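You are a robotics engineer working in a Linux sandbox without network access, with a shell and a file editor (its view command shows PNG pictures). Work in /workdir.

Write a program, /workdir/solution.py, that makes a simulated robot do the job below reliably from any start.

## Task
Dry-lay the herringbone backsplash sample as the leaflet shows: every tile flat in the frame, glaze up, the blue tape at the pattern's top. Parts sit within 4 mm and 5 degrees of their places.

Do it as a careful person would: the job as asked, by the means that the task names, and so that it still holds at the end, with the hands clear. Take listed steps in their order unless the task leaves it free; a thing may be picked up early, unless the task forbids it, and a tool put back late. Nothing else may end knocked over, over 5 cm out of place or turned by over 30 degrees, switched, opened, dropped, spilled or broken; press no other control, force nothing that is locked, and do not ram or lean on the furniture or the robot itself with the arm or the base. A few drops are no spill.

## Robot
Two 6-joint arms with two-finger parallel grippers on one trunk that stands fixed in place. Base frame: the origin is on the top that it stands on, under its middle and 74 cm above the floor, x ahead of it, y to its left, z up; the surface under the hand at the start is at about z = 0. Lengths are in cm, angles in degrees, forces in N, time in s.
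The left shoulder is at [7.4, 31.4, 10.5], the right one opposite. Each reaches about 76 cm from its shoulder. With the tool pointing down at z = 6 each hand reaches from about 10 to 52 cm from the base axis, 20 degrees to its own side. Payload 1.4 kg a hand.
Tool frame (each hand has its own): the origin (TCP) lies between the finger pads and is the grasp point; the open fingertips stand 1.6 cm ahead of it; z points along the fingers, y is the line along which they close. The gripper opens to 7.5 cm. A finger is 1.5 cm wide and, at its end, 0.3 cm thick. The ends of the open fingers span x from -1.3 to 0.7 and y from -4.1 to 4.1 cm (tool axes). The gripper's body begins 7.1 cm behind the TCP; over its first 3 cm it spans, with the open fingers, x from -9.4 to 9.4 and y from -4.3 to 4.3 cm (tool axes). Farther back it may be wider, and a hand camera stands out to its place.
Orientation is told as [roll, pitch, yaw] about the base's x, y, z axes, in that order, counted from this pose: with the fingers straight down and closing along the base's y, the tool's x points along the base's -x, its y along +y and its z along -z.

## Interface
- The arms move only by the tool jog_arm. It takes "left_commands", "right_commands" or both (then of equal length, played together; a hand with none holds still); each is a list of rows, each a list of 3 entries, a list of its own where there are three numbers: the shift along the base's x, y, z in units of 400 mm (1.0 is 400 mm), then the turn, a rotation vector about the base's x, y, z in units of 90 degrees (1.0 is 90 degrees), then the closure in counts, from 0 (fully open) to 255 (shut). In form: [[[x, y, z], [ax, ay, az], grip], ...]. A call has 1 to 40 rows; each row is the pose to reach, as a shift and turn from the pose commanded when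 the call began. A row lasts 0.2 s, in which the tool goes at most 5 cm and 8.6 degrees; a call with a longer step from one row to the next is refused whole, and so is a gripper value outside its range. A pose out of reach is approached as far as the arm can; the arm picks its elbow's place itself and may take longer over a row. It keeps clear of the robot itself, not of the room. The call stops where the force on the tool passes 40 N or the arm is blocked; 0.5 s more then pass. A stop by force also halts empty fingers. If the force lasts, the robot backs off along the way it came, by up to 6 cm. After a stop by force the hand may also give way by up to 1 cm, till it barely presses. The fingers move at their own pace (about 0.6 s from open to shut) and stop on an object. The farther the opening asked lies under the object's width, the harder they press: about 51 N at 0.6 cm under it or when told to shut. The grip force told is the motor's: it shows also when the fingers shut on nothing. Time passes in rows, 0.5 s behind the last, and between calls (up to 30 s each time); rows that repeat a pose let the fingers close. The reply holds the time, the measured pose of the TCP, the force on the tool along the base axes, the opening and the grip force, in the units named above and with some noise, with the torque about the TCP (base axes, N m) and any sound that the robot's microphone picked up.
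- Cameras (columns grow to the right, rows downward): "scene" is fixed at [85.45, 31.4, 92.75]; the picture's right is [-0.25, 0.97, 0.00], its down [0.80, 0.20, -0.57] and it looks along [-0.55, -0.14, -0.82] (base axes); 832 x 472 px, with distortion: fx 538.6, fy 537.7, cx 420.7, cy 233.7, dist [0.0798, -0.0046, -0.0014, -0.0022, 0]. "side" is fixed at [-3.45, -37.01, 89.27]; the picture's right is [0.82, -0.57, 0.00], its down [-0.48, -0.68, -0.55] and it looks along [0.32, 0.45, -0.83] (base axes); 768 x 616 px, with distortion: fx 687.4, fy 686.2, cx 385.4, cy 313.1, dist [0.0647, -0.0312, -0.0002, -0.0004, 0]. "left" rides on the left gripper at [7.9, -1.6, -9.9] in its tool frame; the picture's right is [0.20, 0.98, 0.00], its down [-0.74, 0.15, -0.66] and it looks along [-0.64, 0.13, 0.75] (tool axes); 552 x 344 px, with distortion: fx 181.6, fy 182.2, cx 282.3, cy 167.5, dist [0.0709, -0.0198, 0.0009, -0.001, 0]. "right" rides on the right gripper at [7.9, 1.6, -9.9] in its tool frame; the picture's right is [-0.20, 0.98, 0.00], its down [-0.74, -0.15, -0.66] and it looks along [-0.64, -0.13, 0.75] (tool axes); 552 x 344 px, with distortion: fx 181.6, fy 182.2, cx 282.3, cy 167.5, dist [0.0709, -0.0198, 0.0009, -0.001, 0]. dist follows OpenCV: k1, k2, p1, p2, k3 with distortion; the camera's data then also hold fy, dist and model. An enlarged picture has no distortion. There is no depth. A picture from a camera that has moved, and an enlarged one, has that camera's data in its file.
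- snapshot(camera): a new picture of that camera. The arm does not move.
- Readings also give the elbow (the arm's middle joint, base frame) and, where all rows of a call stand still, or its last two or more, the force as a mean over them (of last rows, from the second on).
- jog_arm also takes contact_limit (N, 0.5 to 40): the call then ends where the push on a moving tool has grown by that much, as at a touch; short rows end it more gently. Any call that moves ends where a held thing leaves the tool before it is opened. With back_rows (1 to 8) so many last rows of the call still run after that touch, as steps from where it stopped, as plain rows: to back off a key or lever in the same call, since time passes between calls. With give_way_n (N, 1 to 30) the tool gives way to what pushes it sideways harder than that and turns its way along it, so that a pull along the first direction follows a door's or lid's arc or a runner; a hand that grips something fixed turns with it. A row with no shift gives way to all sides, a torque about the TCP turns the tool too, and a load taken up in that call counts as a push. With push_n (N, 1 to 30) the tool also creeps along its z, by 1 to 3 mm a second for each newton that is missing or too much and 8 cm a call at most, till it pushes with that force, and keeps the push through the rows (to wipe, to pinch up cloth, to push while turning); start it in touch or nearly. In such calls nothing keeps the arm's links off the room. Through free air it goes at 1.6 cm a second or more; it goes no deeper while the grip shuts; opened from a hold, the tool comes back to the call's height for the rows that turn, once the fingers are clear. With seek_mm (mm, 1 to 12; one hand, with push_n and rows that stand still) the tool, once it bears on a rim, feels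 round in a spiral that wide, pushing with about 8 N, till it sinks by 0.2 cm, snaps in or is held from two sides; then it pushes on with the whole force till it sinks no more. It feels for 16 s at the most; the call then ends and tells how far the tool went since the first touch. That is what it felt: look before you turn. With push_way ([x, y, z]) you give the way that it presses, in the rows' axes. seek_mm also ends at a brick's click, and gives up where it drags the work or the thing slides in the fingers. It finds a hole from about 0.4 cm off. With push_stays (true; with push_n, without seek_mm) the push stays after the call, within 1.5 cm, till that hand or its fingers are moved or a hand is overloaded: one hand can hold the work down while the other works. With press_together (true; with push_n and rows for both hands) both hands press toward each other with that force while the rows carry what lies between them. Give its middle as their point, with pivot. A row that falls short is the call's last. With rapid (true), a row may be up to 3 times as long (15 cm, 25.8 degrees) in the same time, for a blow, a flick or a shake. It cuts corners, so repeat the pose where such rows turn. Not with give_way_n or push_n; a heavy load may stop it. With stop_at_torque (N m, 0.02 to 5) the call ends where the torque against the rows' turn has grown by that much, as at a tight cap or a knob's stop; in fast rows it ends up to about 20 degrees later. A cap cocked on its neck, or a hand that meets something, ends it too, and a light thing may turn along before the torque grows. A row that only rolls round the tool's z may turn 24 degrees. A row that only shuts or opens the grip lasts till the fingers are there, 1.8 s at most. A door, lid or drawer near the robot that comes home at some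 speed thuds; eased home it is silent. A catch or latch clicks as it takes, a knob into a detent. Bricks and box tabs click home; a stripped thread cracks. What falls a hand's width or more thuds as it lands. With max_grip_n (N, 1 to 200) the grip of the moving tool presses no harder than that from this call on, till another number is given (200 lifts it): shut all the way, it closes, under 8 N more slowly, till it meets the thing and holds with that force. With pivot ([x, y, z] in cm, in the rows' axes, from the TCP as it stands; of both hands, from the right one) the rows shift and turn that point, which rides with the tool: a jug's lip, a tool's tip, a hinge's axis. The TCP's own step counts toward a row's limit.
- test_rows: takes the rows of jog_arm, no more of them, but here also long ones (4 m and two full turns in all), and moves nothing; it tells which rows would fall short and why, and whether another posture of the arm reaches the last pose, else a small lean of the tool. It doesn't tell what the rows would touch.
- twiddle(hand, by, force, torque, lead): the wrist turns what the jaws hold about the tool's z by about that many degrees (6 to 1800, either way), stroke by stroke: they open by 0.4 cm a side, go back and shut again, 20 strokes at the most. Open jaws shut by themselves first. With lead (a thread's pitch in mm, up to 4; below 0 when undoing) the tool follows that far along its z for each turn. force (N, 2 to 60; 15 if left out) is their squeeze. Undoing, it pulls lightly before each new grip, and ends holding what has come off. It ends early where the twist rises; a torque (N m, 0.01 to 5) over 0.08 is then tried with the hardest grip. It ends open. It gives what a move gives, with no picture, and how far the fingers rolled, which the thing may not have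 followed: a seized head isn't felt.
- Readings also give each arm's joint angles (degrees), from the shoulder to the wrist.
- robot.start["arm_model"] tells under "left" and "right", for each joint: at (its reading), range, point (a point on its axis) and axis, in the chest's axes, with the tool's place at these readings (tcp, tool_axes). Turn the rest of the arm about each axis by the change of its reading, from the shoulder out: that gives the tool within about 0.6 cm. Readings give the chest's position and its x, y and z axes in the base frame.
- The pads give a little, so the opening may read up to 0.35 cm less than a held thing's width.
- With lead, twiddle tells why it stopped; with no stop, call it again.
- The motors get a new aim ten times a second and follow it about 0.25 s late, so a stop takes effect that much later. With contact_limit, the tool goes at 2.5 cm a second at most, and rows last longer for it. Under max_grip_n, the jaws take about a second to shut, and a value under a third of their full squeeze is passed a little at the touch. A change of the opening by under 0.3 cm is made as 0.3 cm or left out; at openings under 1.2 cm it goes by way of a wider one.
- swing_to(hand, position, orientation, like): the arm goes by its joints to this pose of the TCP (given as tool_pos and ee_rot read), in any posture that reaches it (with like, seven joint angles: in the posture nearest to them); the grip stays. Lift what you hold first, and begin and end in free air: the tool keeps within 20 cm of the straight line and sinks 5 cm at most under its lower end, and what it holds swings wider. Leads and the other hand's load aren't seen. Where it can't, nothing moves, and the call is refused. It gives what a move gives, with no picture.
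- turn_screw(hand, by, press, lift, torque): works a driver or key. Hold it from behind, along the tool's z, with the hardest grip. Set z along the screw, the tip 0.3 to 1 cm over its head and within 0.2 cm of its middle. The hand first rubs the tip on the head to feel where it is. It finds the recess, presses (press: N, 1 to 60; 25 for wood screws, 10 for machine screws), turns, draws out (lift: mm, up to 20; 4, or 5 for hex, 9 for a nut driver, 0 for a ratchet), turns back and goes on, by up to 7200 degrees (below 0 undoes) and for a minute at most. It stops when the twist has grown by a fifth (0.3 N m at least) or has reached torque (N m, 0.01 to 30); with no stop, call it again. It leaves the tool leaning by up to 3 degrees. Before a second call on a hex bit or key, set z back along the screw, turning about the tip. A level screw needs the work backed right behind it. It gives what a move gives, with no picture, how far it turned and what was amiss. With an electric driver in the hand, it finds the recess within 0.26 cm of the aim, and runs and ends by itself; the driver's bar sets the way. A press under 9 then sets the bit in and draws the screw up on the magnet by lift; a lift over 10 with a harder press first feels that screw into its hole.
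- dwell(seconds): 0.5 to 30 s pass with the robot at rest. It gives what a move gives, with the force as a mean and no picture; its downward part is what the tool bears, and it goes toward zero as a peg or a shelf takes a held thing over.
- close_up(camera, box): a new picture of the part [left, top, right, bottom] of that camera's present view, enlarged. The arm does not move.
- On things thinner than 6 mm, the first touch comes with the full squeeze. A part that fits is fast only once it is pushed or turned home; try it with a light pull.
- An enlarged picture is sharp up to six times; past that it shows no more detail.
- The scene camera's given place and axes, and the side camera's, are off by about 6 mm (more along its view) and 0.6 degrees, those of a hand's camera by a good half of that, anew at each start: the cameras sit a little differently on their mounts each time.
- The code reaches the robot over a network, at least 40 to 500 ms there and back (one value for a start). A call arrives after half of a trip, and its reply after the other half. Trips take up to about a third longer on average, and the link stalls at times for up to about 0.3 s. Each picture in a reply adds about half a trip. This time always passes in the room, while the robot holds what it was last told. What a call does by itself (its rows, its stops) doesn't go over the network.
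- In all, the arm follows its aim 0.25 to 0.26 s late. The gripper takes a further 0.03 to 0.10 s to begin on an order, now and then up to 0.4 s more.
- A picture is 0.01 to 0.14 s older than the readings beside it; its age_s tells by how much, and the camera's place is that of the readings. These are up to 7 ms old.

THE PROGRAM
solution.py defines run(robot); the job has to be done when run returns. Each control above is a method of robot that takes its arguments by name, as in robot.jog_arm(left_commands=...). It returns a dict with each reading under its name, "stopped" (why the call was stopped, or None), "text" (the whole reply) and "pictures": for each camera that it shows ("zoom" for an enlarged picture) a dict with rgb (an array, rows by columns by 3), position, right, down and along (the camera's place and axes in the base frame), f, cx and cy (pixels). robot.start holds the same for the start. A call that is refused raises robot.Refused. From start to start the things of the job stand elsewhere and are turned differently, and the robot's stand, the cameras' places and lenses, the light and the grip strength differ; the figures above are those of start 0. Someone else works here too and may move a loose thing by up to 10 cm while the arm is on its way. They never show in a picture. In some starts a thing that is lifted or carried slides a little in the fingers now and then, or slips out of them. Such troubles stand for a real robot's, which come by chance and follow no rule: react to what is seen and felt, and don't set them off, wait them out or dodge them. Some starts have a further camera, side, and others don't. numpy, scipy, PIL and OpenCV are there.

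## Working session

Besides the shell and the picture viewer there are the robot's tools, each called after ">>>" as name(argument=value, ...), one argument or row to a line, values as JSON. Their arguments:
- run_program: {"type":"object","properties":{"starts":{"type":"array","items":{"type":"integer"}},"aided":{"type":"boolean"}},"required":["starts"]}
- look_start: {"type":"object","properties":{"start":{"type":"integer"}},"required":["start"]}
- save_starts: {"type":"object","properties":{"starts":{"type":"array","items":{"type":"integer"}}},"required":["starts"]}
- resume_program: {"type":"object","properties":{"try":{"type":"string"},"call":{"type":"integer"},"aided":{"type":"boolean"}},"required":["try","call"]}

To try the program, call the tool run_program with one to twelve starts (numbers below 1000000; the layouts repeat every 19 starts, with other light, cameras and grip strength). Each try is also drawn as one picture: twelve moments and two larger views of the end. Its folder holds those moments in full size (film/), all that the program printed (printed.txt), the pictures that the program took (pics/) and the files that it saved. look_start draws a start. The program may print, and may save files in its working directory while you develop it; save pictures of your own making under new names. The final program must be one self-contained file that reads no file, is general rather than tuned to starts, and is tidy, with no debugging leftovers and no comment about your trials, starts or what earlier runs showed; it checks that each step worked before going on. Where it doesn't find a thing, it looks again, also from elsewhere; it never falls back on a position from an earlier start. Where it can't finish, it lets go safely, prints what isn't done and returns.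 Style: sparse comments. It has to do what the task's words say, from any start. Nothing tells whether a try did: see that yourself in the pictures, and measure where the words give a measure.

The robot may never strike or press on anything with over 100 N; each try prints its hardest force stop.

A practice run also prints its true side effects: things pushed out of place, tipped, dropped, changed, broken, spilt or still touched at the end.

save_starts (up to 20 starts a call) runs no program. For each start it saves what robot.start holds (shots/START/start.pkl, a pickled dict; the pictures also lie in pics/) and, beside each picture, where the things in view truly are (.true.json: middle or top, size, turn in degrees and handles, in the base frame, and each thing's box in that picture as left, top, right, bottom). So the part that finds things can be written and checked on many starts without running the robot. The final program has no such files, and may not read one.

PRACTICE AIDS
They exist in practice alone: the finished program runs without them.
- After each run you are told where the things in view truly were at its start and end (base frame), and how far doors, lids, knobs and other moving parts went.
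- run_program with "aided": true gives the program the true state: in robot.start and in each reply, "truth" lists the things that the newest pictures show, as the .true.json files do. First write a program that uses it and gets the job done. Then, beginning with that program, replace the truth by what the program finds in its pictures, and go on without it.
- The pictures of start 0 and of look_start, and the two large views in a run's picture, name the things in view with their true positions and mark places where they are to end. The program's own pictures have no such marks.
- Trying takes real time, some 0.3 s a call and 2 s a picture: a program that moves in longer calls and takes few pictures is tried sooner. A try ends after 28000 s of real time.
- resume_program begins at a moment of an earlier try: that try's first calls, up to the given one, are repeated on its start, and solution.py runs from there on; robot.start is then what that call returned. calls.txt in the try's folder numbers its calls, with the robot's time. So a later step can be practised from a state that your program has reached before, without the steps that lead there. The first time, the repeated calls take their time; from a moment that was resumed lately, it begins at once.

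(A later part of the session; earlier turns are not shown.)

View /workdir/viz/leaf.png

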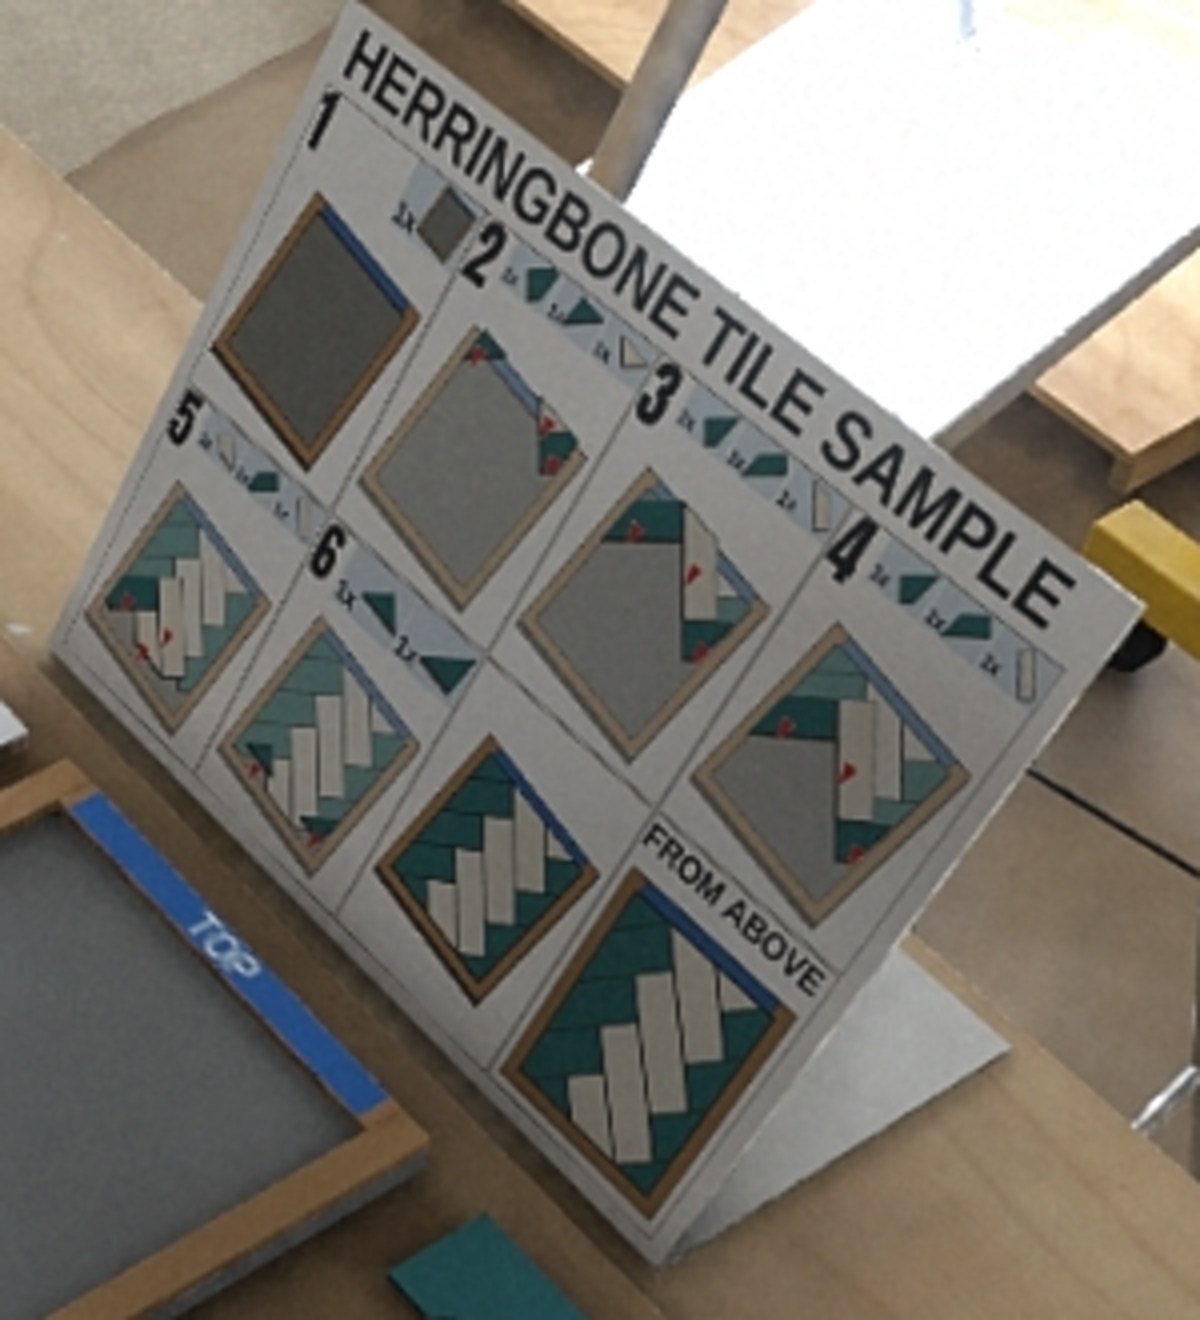

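View /workdir/viz/scenes0.png

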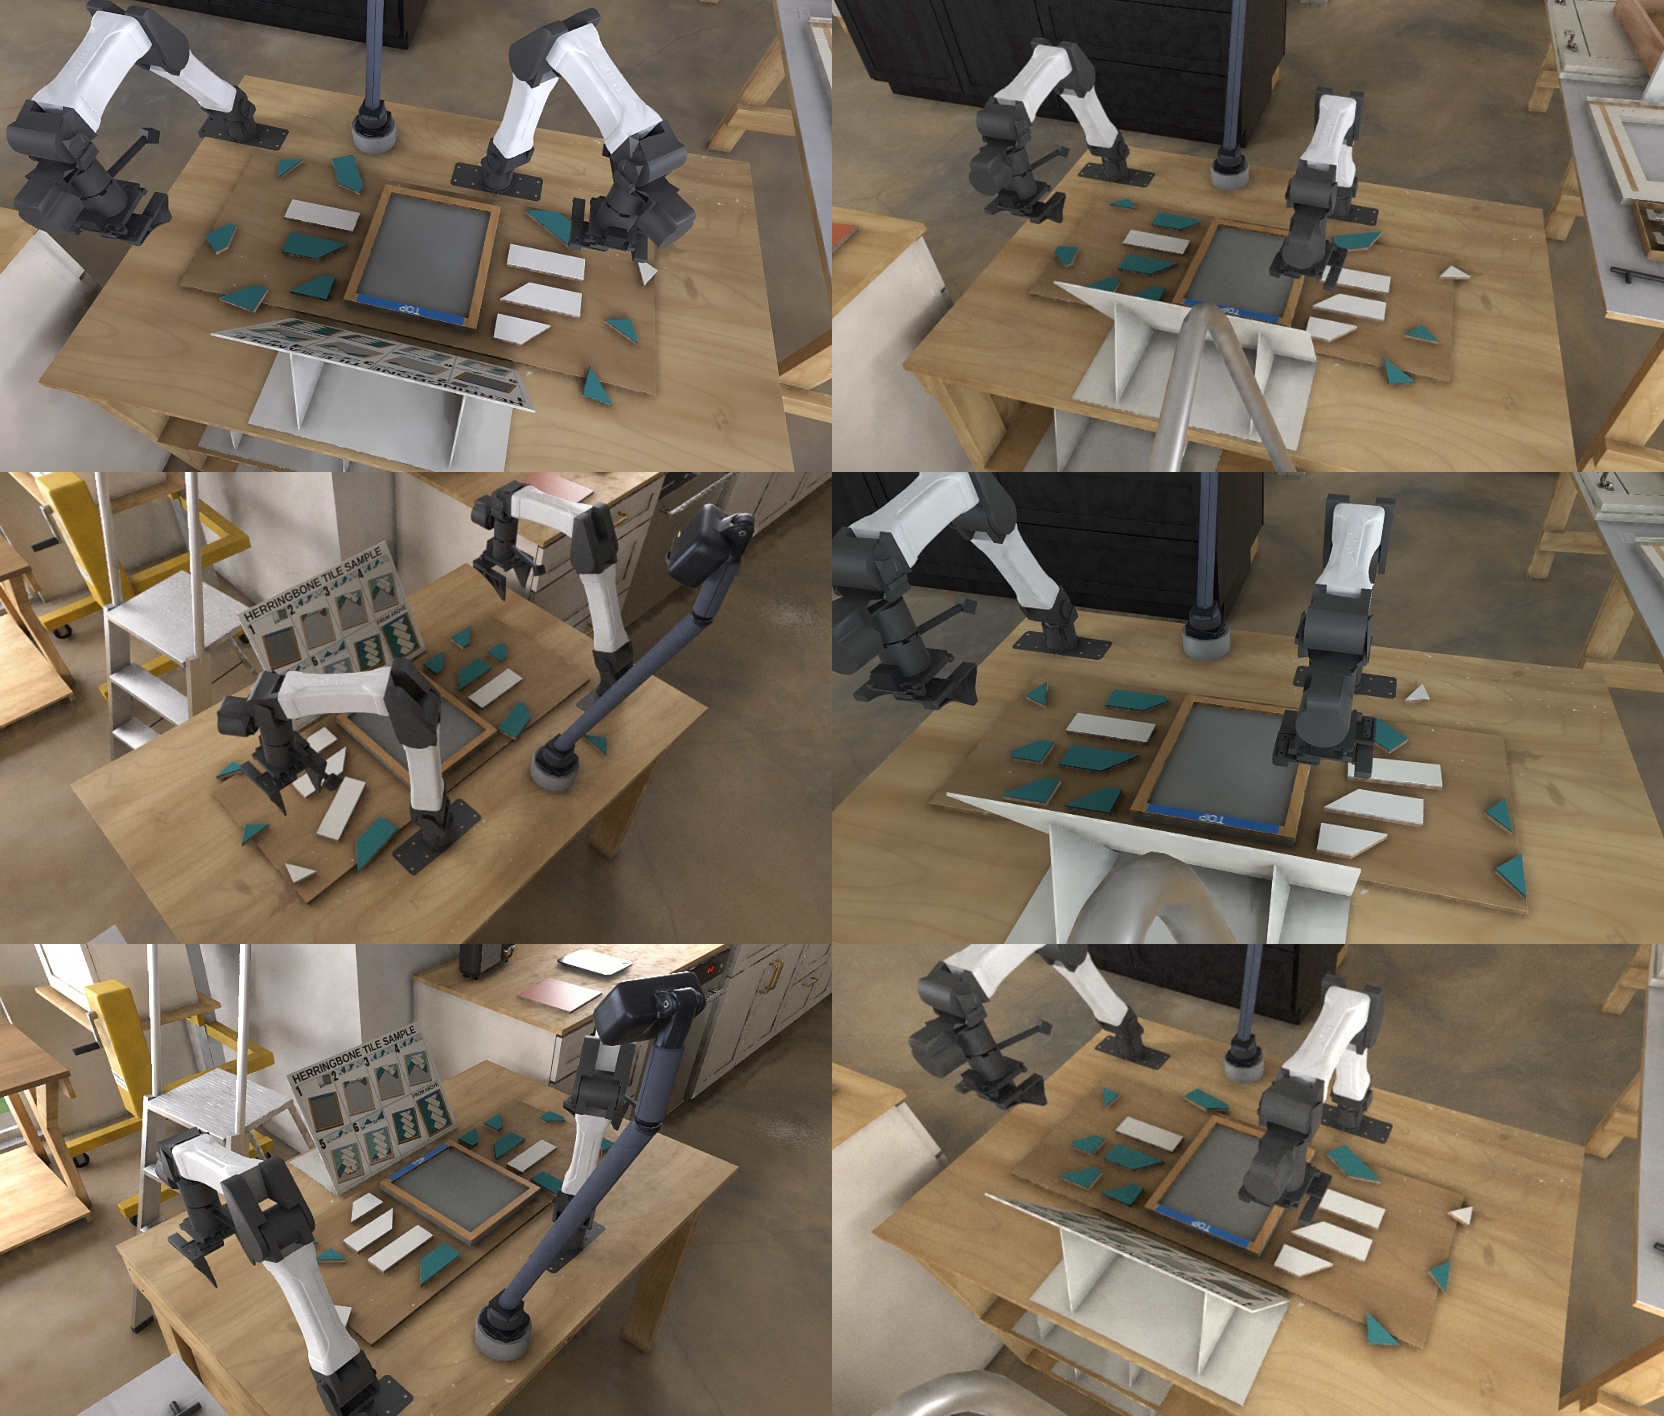

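View /workdir/viz/scenes1.png

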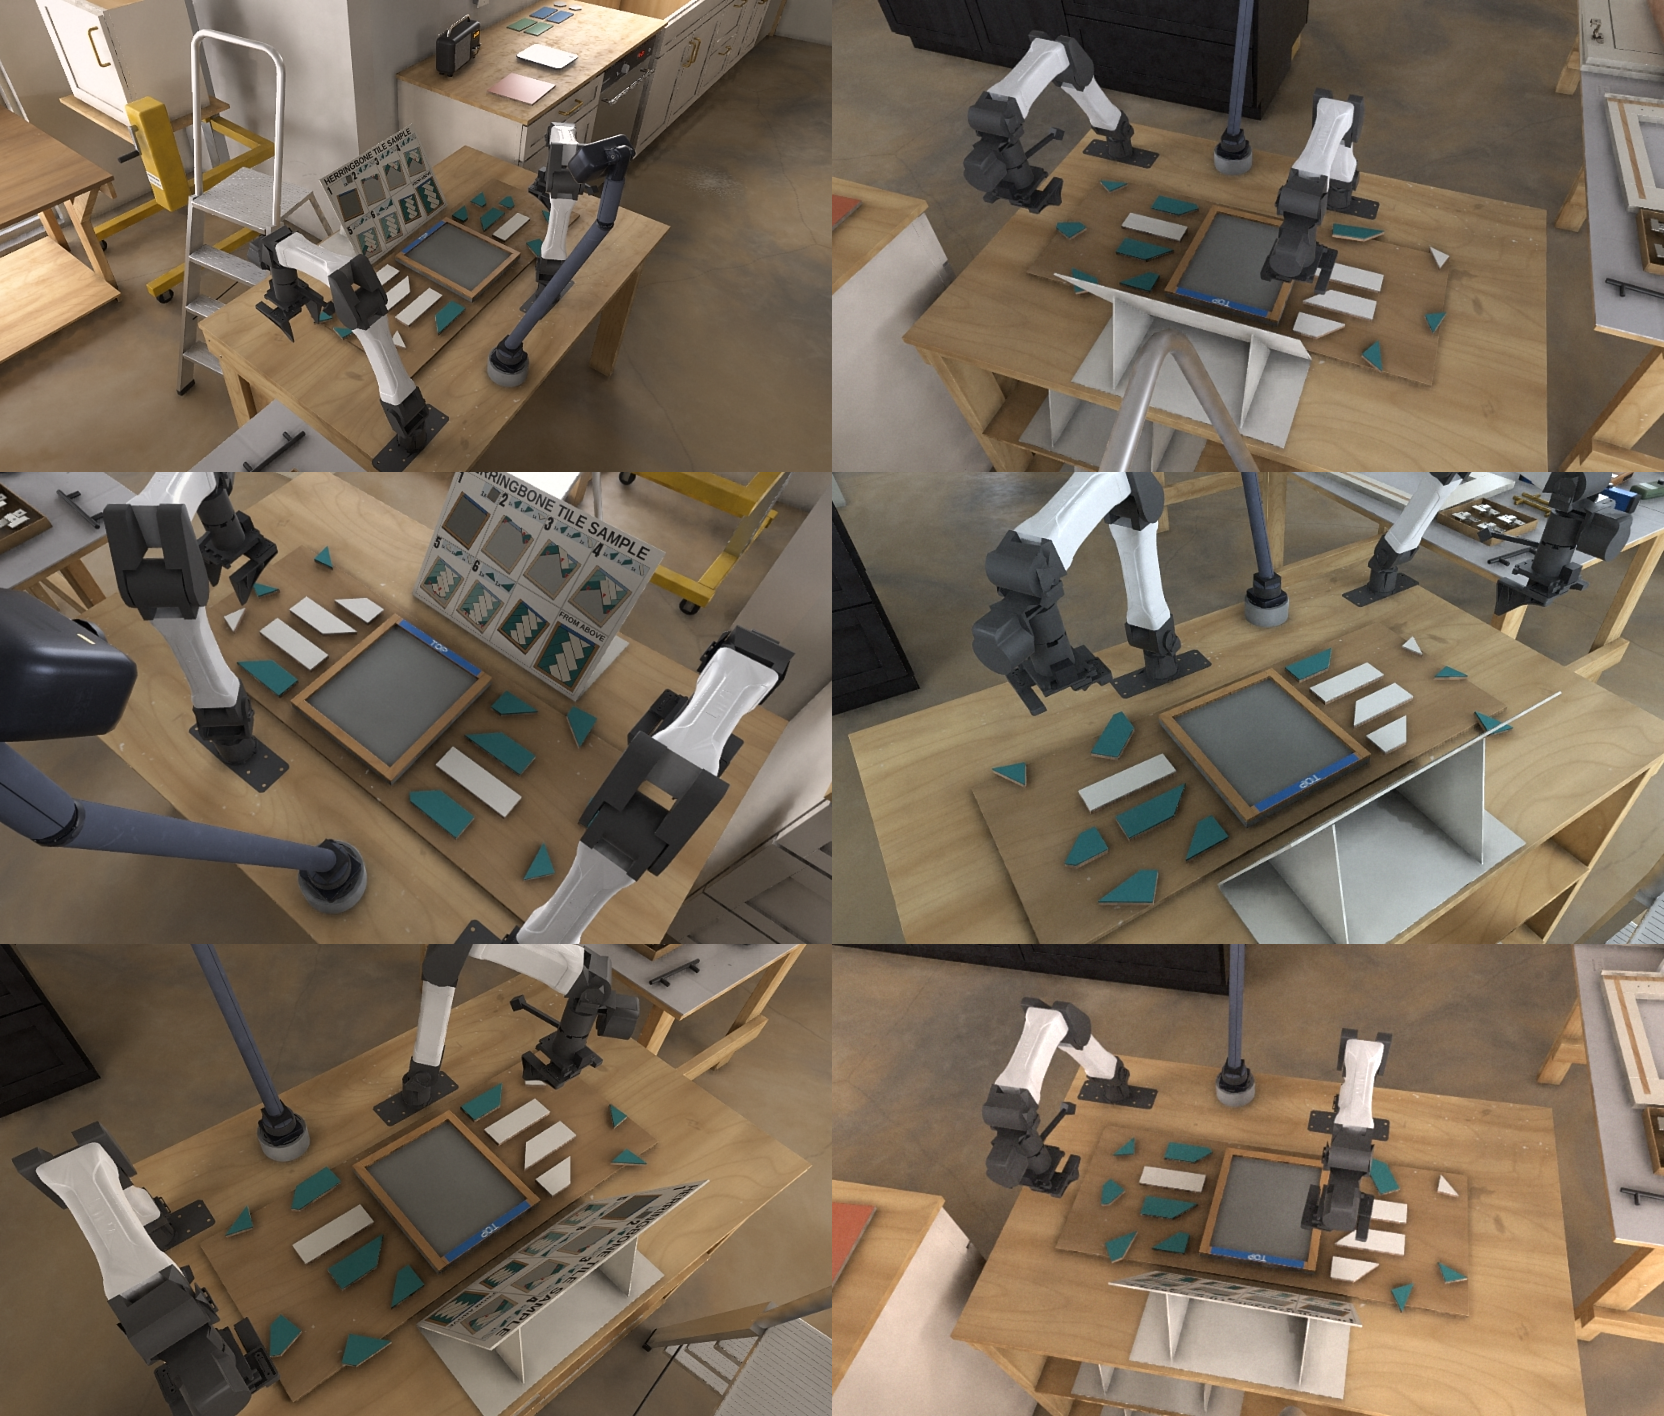

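View /workdir/viz/scenes2.png

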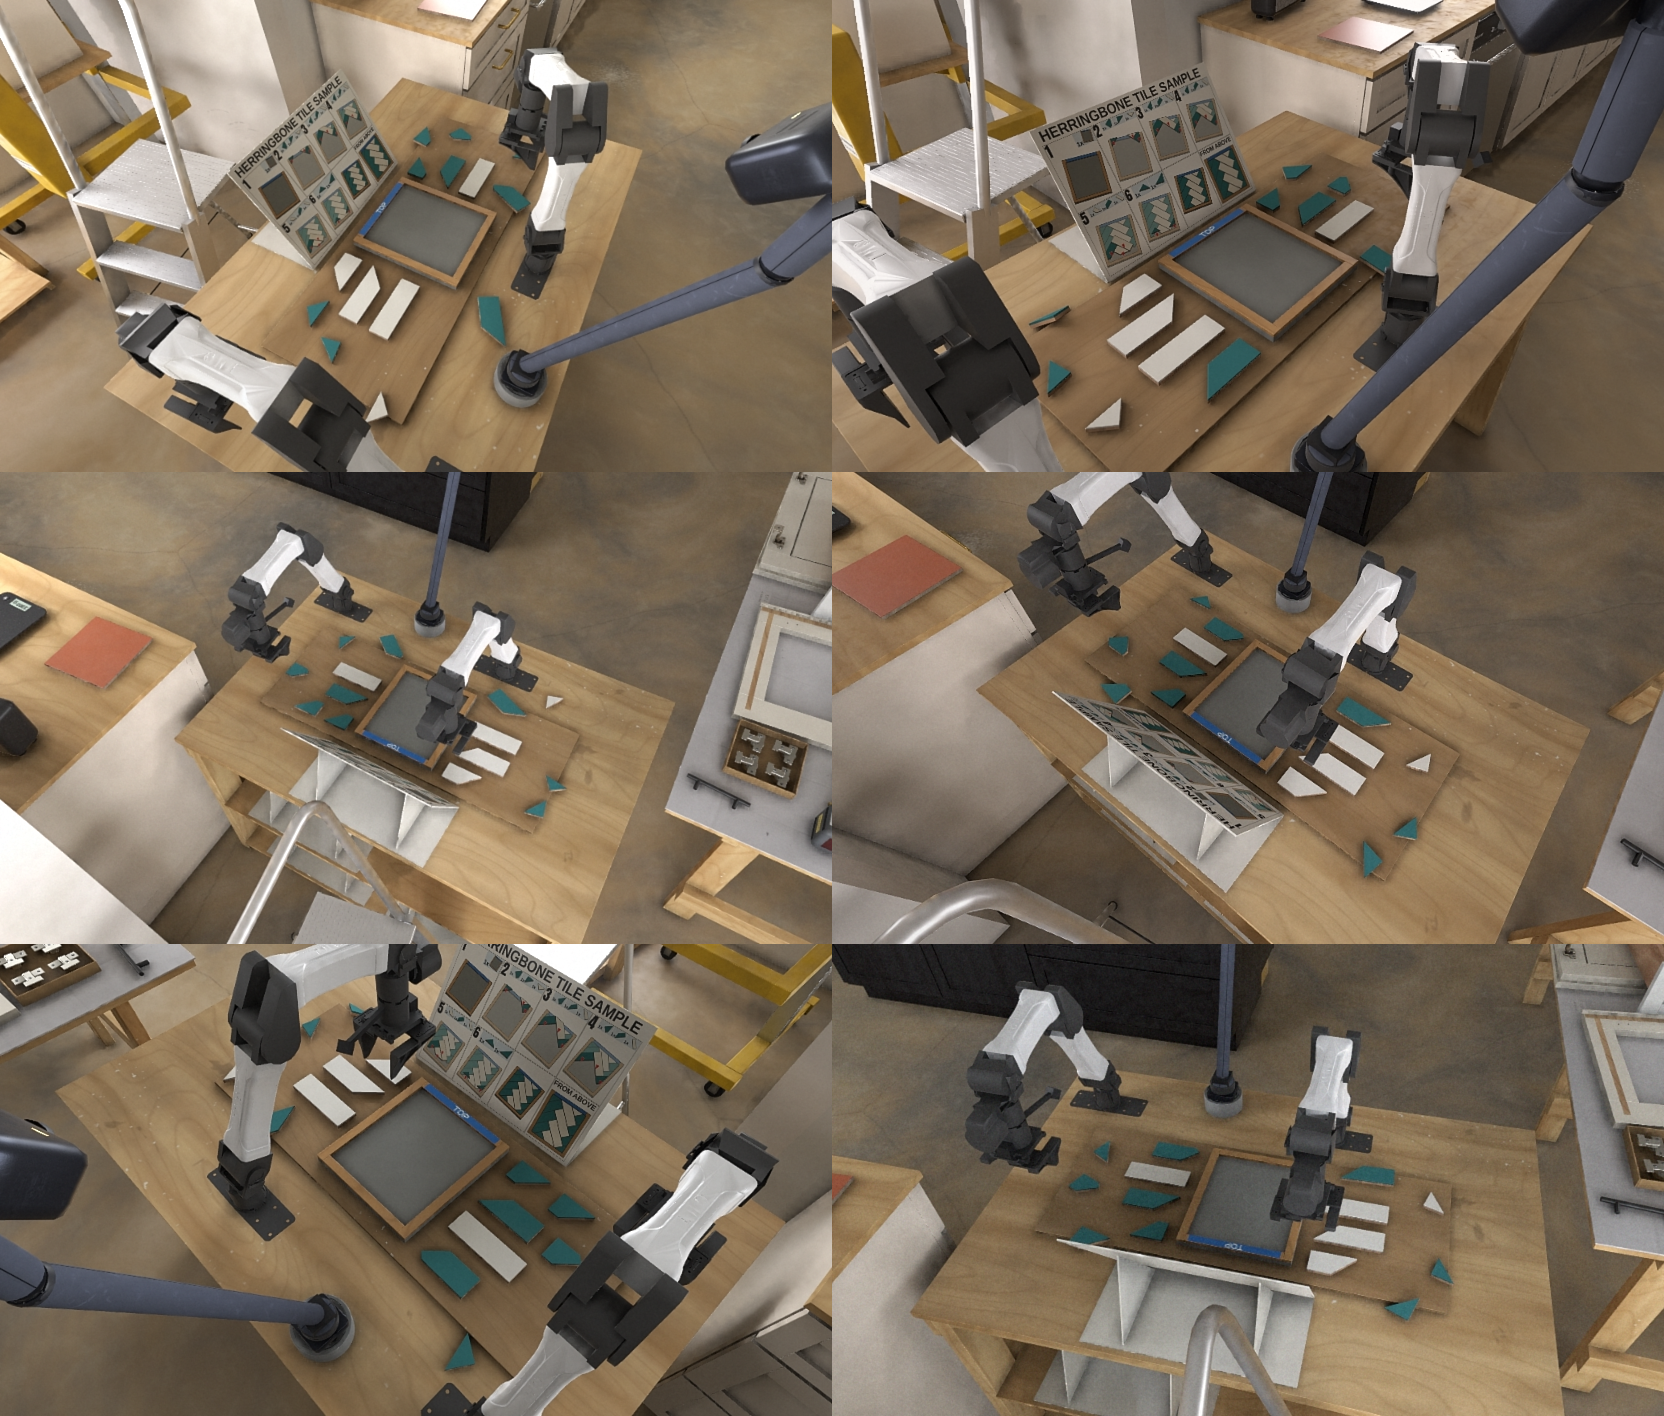

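```bash
cd /workdir; cat > solution.py <<'EOF'
import numpy as np, cv2, pickle
def run(robot):
    out={}
    for name,cam,box in [('a','scene',[400,0,680,240]),('b','scene',[530,130,620,220]),('c','scene',[430,0,560,110]),('d','scene',[530,50,660,160]),('e','scene',[410,70,540,190]),('f','scene',[280,130,500,330])]:
        r=robot.close_up(camera=cam,box=box)
        p=r['pictures']['zoom']
        print(name,{k:(v if k!='rgb' else v.shape) for k,v in p.items()}, r['text'][:200])
        out[name]=p
    pickle.dump(out,open('zooms.pkl','wb'))
EOF
```

```text
(no output)
```

>>> run_program(
  starts=[8],
  aided=true,
)

```text
start 8: the program ran to its end; ended at 1 s after 6 calls; force stops 0; side effects: none; picture: runs/002_start8/film.png
truly, at the start (base frame, cm): tile sample frame middle [31.9, 15.8, 2.1], turned -91.0 degrees; white triangle tile middle [25.8, 52.0, 1.4], turned -17.0 degrees; teal triangle tile middle [49.5, 52.0, 1.4], turned 53.0 degrees; teal cut tile middle [35.1, -25.3, 1.4], turned 141.0 degrees; white cut tile middle [36.4, 38.8, 1.4], turned -91.0 degrees; teal cut tile middle [35.5, -6.2, 1.4], turned -91.0 degrees; teal cut tile middle [43.5, -3.9, 1.4], turned -91.0 degrees; white whole tile middle [28.4, 39.1, 1.4], turned -91.0 degrees; teal cut tile middle [20.4, 37.9, 1.4], turned -91.0 degrees; teal cut tile middle [47.6, -14.5, 1.4], turned -175.0 degrees; white whole tile middle [27.5, -7.4, 1.4], turned -91.0 degrees; teal cut tile middle [19.5, -5.3, 1.4], turned -91.0 degrees; white cut tile middle [44.4, 36.2, 1.4], turned -91.0 degrees; teal triangle tile middle [22.1, -24.1, 1.4], turned -173.0 degrees; teal triangle tile middle [35.6, 55.2, 1.4], turned 156.0 degrees; tile parts board middle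 [31.9, 15.8, 0.5], turned -91.0 degrees
truly, at the end (base frame, cm): tile sample frame middle [31.9, 15.8, 2.1], turned -91.0 degrees; white triangle tile middle [25.8, 52.0, 1.4], turned -17.0 degrees; teal triangle tile middle [49.5, 52.0, 1.4], turned 53.0 degrees; teal cut tile middle [35.1, -25.3, 1.4], turned 141.0 degrees; white cut tile middle [36.4, 38.8, 1.4], turned -91.0 degrees; teal cut tile middle [35.5, -6.2, 1.4], turned -91.0 degrees; teal cut tile middle [43.5, -3.9, 1.4], turned -91.0 degrees; white whole tile middle [28.4, 39.1, 1.4], turned -91.0 degrees; teal cut tile middle [20.4, 37.9, 1.4], turned -91.0 degrees; teal cut tile middle [47.6, -14.5, 1.4], turned -175.0 degrees; white whole tile middle [27.5, -7.4, 1.4], turned -91.0 degrees; teal cut tile middle [19.5, -5.3, 1.4], turned -91.0 degrees; white cut tile middle [44.4, 36.2, 1.4], turned -91.0 degrees; teal triangle tile middle [22.1, -24.1, 1.4], turned -173.0 degrees; teal triangle tile middle [35.6, 55.2, 1.4], turned 156.0 degrees; tile parts board middle [31.9, 15.8, 0.5], turned -91.0 degrees
a {'position': array([-12.69, -28.55,  91.86]), 'right': array([ 0.6298, -0.7767,  0.    ]), 'down': array([-0.6495, -0.5267, -0.5484]), 'along': array([ 0.426 ,  0.3454, -0.8362]), 'f': 1153.7, 'cx': 180.9, 'cy': 460.7, 'age_s': 0.101, 'rgb': (474, 832, 3)} 2.00 times; it has an f, cx and cy of its own
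b {'position': array([-12.69, -28.55,  91.86]), 'right': array([ 0.6298, -0.7767,  0.    ]), 'down': array([-0.6495, -0.5267, -0.5484]), 'along': array([ 0.426 ,  0.3454, -0.8362]), 'f': 3049.0, 'cx': -393.5, 'cy': 544.9, 'age_s': 0.094, 'rgb': (474, 832, 3)} 5.28 times; it has an f, cx and cy of its own
c {'position': array([-12.69, -28.55,  91.86]), 'right': array([ 0.6298, -0.7767,  0.    ]), 'down': array([-0.6495, -0.5267, -0.5484]), 'along': array([ 0.426 ,  0.3454, -0.8362]), 'f': 2535.1, 'cx': 91.9, 'cy': 1012.9, 'age_s': 0.097, 'rgb': (474, 832, 3)} 4.39 times; it has an f, cx and cy of its own
d {'position': array([-12.69, -28.55,  91.86]), 'right': array([ 0.6298, -0.7767,  0.    ]), 'down': array([-0.6495, -0.5267, -0.5484]), 'along': array([ 0.426 ,  0.3454, -0.8362]), 'f': 2505.4, 'cx': -331.7, 'cy': 789.0, 'age_s': 0.101, 'rgb': (474, 832, 3)} 4.34 times; it has an f, cx and cy of its own
e {'position': array([-12.69, -28.55,  91.86]), 'right': array([ 0.6298, -0.7767,  0.    ]), 'down': array([-0.6495, -0.5267, -0.5484]), 'along': array([ 0.426 ,  0.3454, -0.8362]), 'f': 2296.5, 'cx': 200.6, 'cy': 646.8, 'age_s': 0.104, 'rgb': (474, 832, 3)} 3.98 times; it has an f, cx and cy of its own
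f {'position': array([-12.69, -28.55,  91.86]), 'right': array([ 0.6298, -0.7767,  0.    ]), 'down': array([-0.6495, -0.5267, -0.5484]), 'along': array([ 0.426 ,  0.3454, -0.8362]), 'f': 1369.2, 'cx': 487.7, 'cy': 245.3, 'age_s': 0.107, 'rgb': (474, 832, 3)} 2.37 times; it has an f, cx and cy of its own
```

```bash
cd /workdir; ls -R runs/002_start8; cat runs/002_start8/calls.txt; python3 -c "
import cv2,numpy as np,pickle
z=pickle.load(open('runs/002_start8/zooms.pkl','rb'))
g=[z[k]['rgb'][...,::-1] for k in 'cdeb']
im=np.vstack([np.hstack(g[:2]),np.hstack(g[2:])])
im=np.clip(im.astype(float)*1.5,0,255).astype(np.uint8)
cv2.imwrite('viz/z.png',im)
"
```

```text
runs/002_start8:
calls.txt
film
film.png
pics
printed.txt
solution.py
zooms.pkl

runs/002_start8/film:
00_0s.png
01_0s.png
02_0s.png
03_0s.png
04_0s.png
05_0s.png
06_1s.png
07_1s.png
08_1s.png
09_1s.png
10_1s.png
11_1s.png

runs/002_start8/pics:
000_left.json
000_left.png
000_right.json
000_right.png
000_scene.json
000_scene.png
000_side.json
000_side.png
001_zoom.json
001_zoom.png
002_zoom.json
002_zoom.png
003_zoom.json
003_zoom.png
004_zoom.json
004_zoom.png
005_zoom.json
005_zoom.png
006_zoom.json
006_zoom.png
1 0.1 s close_up
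2 0.3 s close_up
3 0.4 s close_up
4 0.6 s close_up
5 0.8 s close_up
6 0.9 s close_up
```

View /workdir/viz/z.png

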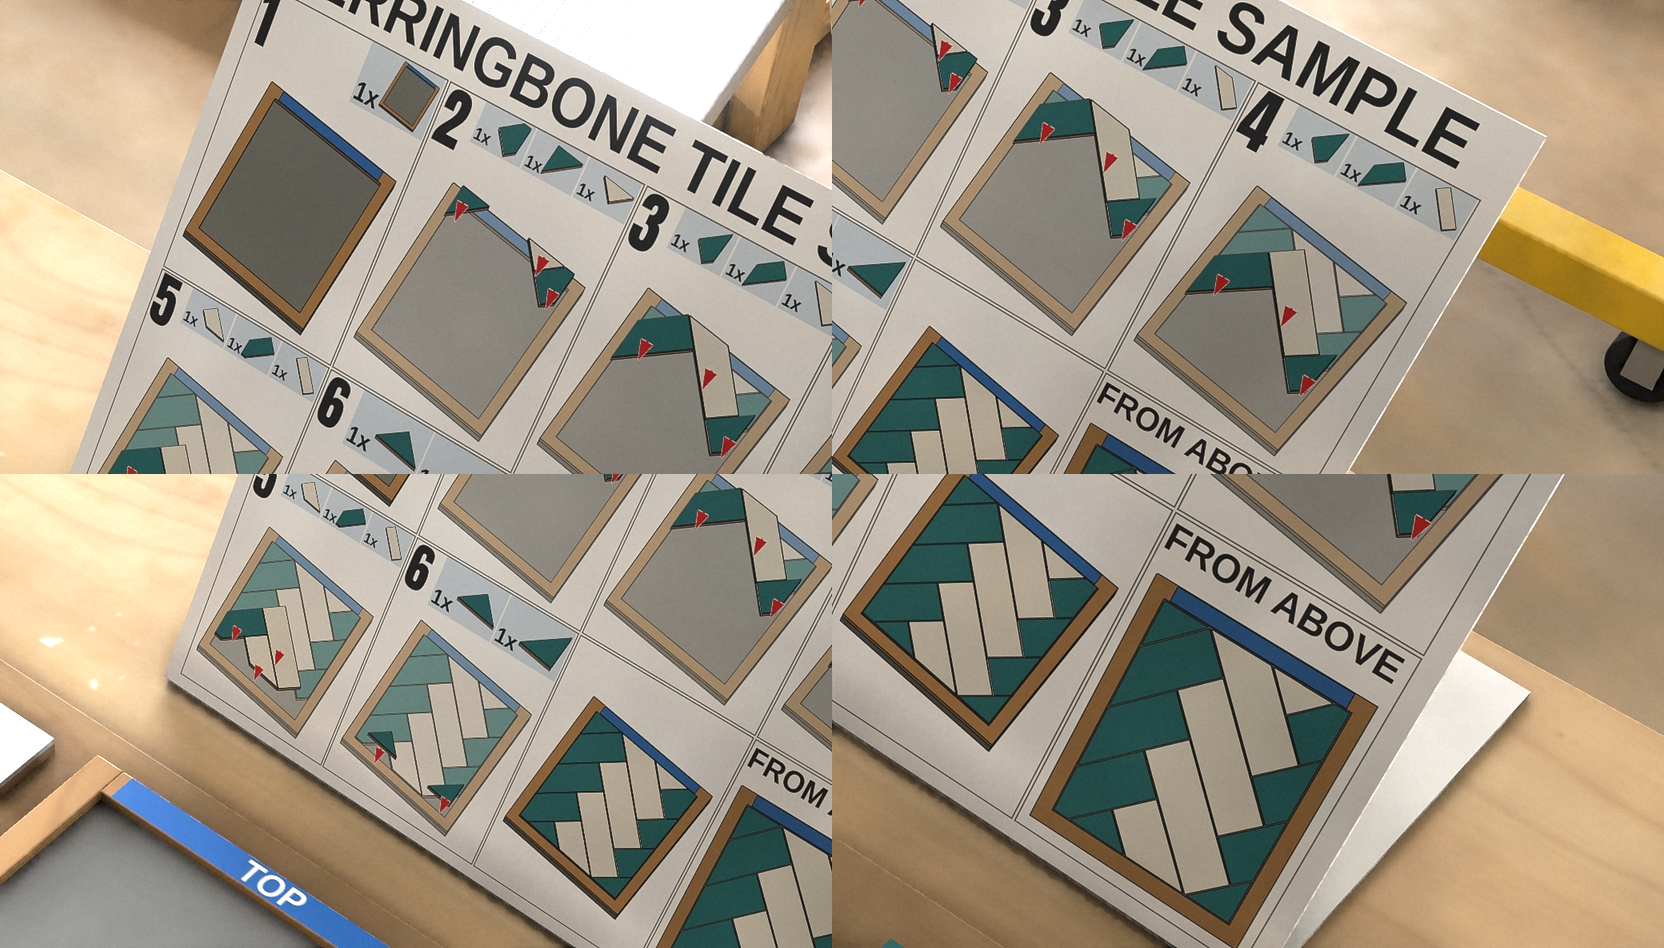

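View /workdir/runs/002_start8/film.png

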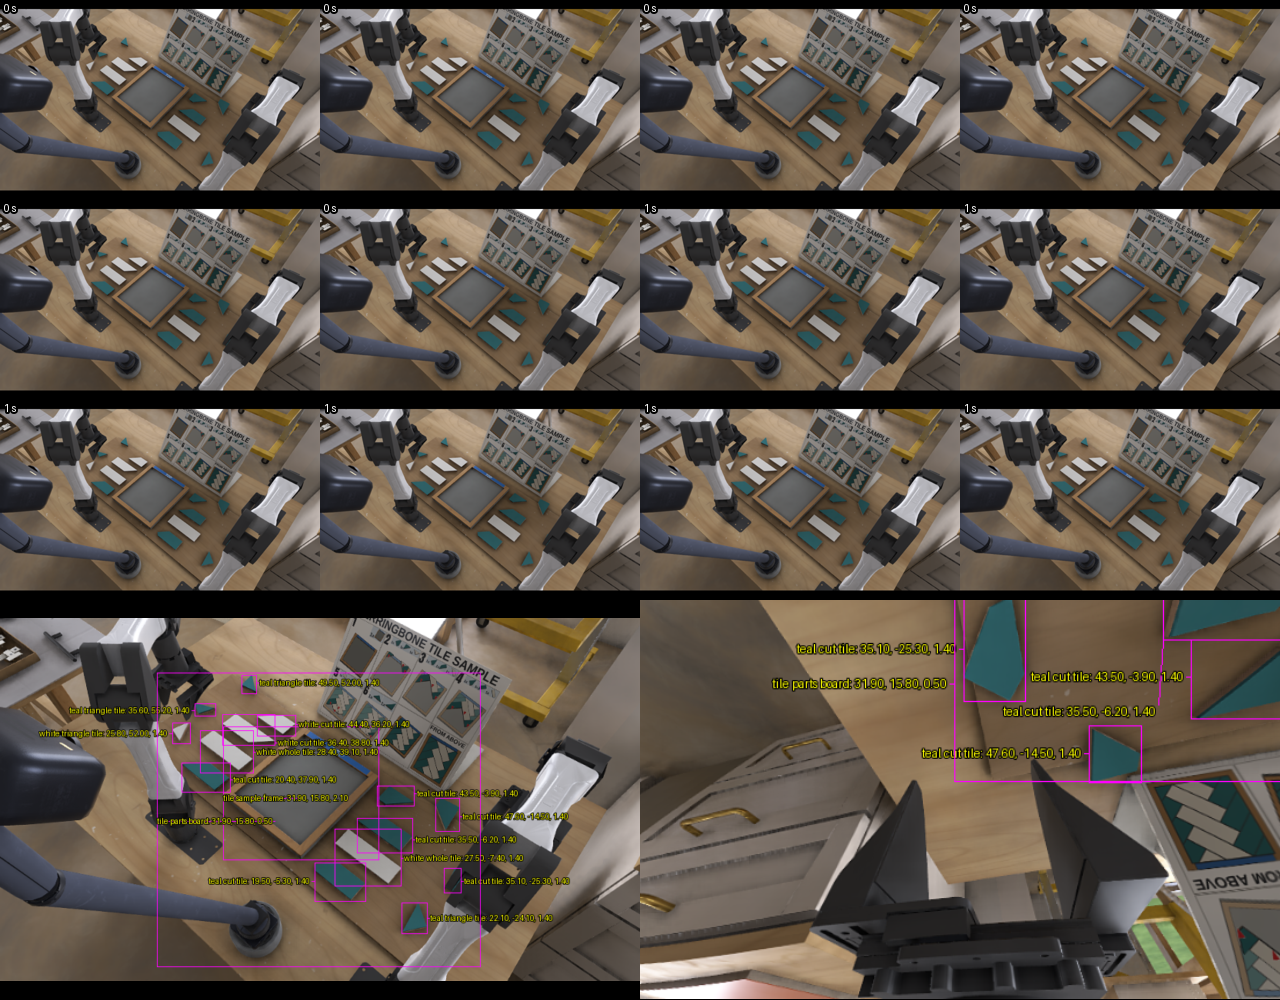

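```bash
cd /workdir; python3 -c "
import cv2,numpy as np,pickle
z=pickle.load(open('runs/002_start8/zooms.pkl','rb'))
b=z['b']['rgb'][...,::-1].copy()
src=np.float32([[1158-832,573-474],[1373-832,707-474],[1237-832,948-474],[1030-832,815-474]])
S=30
dst=np.float32([[0,0],[25,0],[25,28.5],[0,28.5]])*S+30
H=cv2.getPerspectiveTransform(src,dst)
o=cv2.warpPerspective(b,H,(810,915),flags=cv2.INTER_CUBIC)
o=np.clip(o.astype(float)*1.8,0,255).astype(np.uint8)
f=z['f']['rgb'][...,::-1].copy()
f=cv2.resize(f[:,200:650],None,fx=915/474,fy=915/474,interpolation=cv2.INTER_CUBIC)
cv2.imwrite('viz/z.png',np.hstack([o,f[:915]]))
"
```

```text
(no output)
```

View /workdir/viz/z.png

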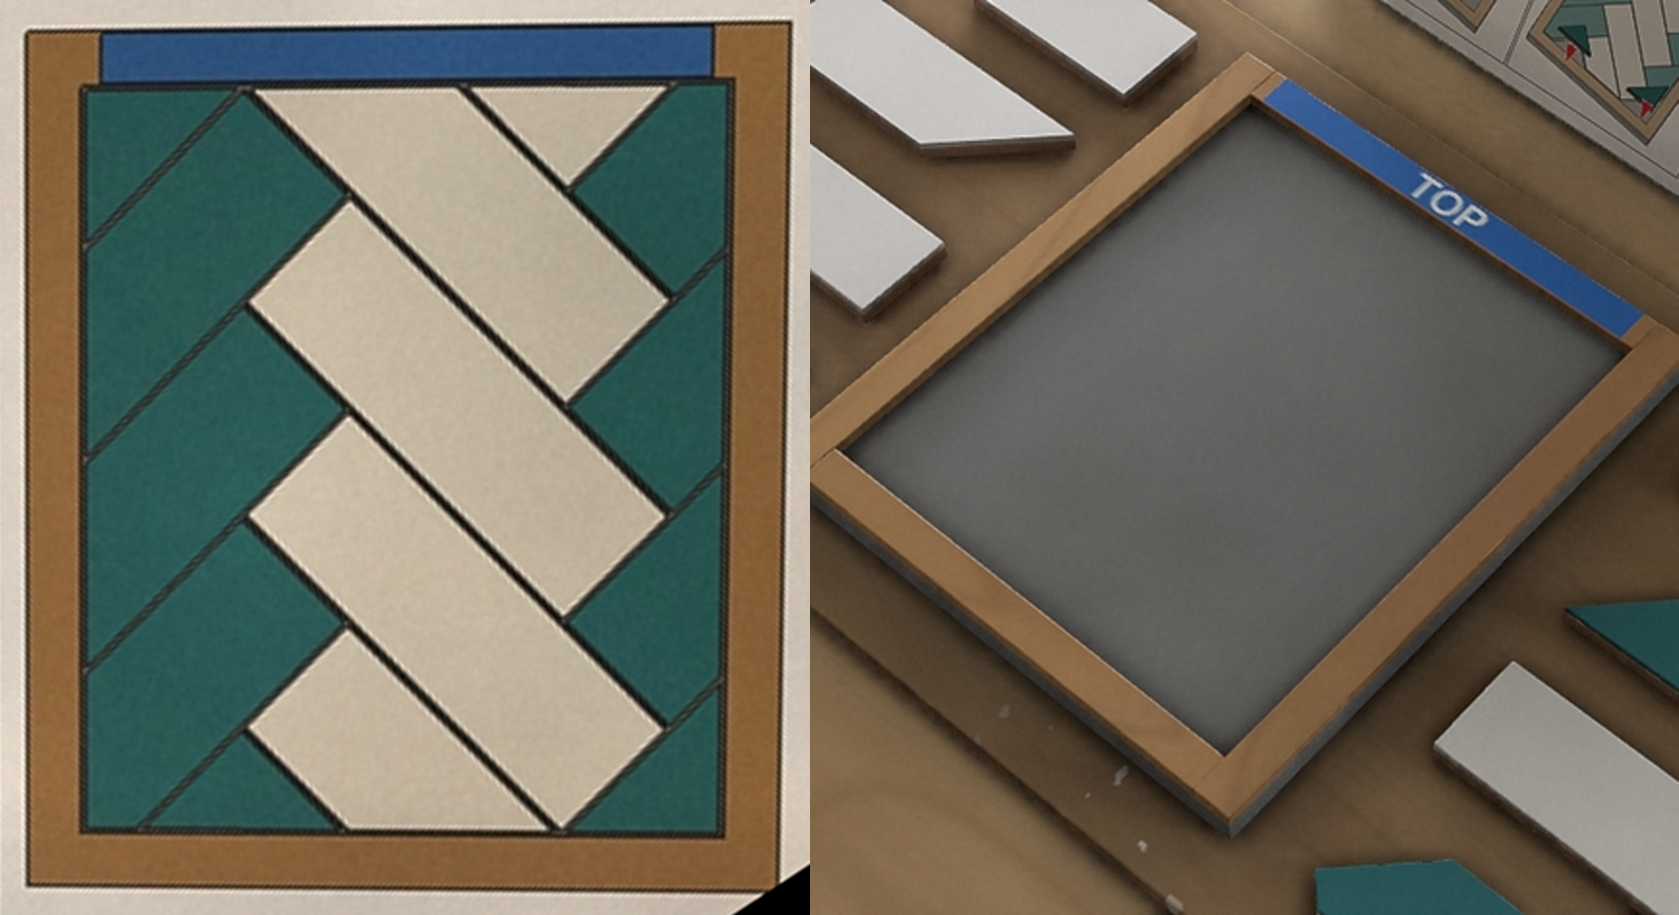

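```bash
cd /workdir
cat > solution.py <<'EOF'
import numpy as np, cv2, pickle, time, os
def run(robot):
    print(os.getcwd(), os.listdir('.'), [m for m in dir(robot) if not m.startswith('__')])
    log=[]
    def jog(sh,rot=(0,0,0),grip=0,n=None,hold=0,**kw):
        sh=np.array(sh,float); rot=np.array(rot,float)
        n=n or int(max(1,np.ceil(np.linalg.norm(sh)/4),np.ceil(np.linalg.norm(rot)/8)))
        rows=[[list(sh*(i+1)/n/40),list(rot*(i+1)/n/90),grip] for i in range(n)]
        rows+= [rows[-1]]*hold
        t=time.time()
        r=robot.jog_arm(left_commands=rows,**kw)
        print(sh,rot,grip,'->',r['time'],r['left_tool_pos'],r['left_ee_rot'],r['left_joint angles'],r['left_wrist_force'],r['left_finger_gap'],list(r['pictures']),r['stopped'],round(time.time()-t,2))
        return r
    r=robot.start
    print(r['left_tool_pos'],r['left_ee_rot'],r['left_joint angles'])
    r=jog([0,0,0])
    print(r['text']); print(r.keys())
    p=np.array(robot.start['left_tool_pos'])
    r=jog(np.array([32,16,12])-p)
    r=jog([0,0,0],hold=3)
    for k in range(6): r=jog([0.1,0,0])
    for k in range(10): r=jog([-0.1,0,0])
    for k in range(6): r=jog([0,0.1,0])
    for k in range(10): r=jog([0,-0.1,0])
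    for k in range(6): r=jog([0,0,-0.2])
    for k in range(10): r=jog([0,0,0.2])
    t=time.time(); r=robot.snapshot(camera='left'); print(time.time()-t, r['text'], r.keys())
    t=time.time(); r=robot.close_up(camera='left',box=[150,0,430,175]); print(time.time()-t, r['text'], {k:(v if k!='rgb' else v.shape) for k,v in r['pictures']['zoom'].items()})
    t=time.time(); r=robot.dwell(seconds=0.5); print(time.time()-t, r['text'])
    t=time.time(); r=robot.test_rows(left_commands=[[[0,0,0],[0,0,1.0],0],[[0,0,0],[0,0,1.9],0],[[1,0,0],[0,0,0],0]]); print(time.time()-t, r)
EOF
```

```text
(no output)
```

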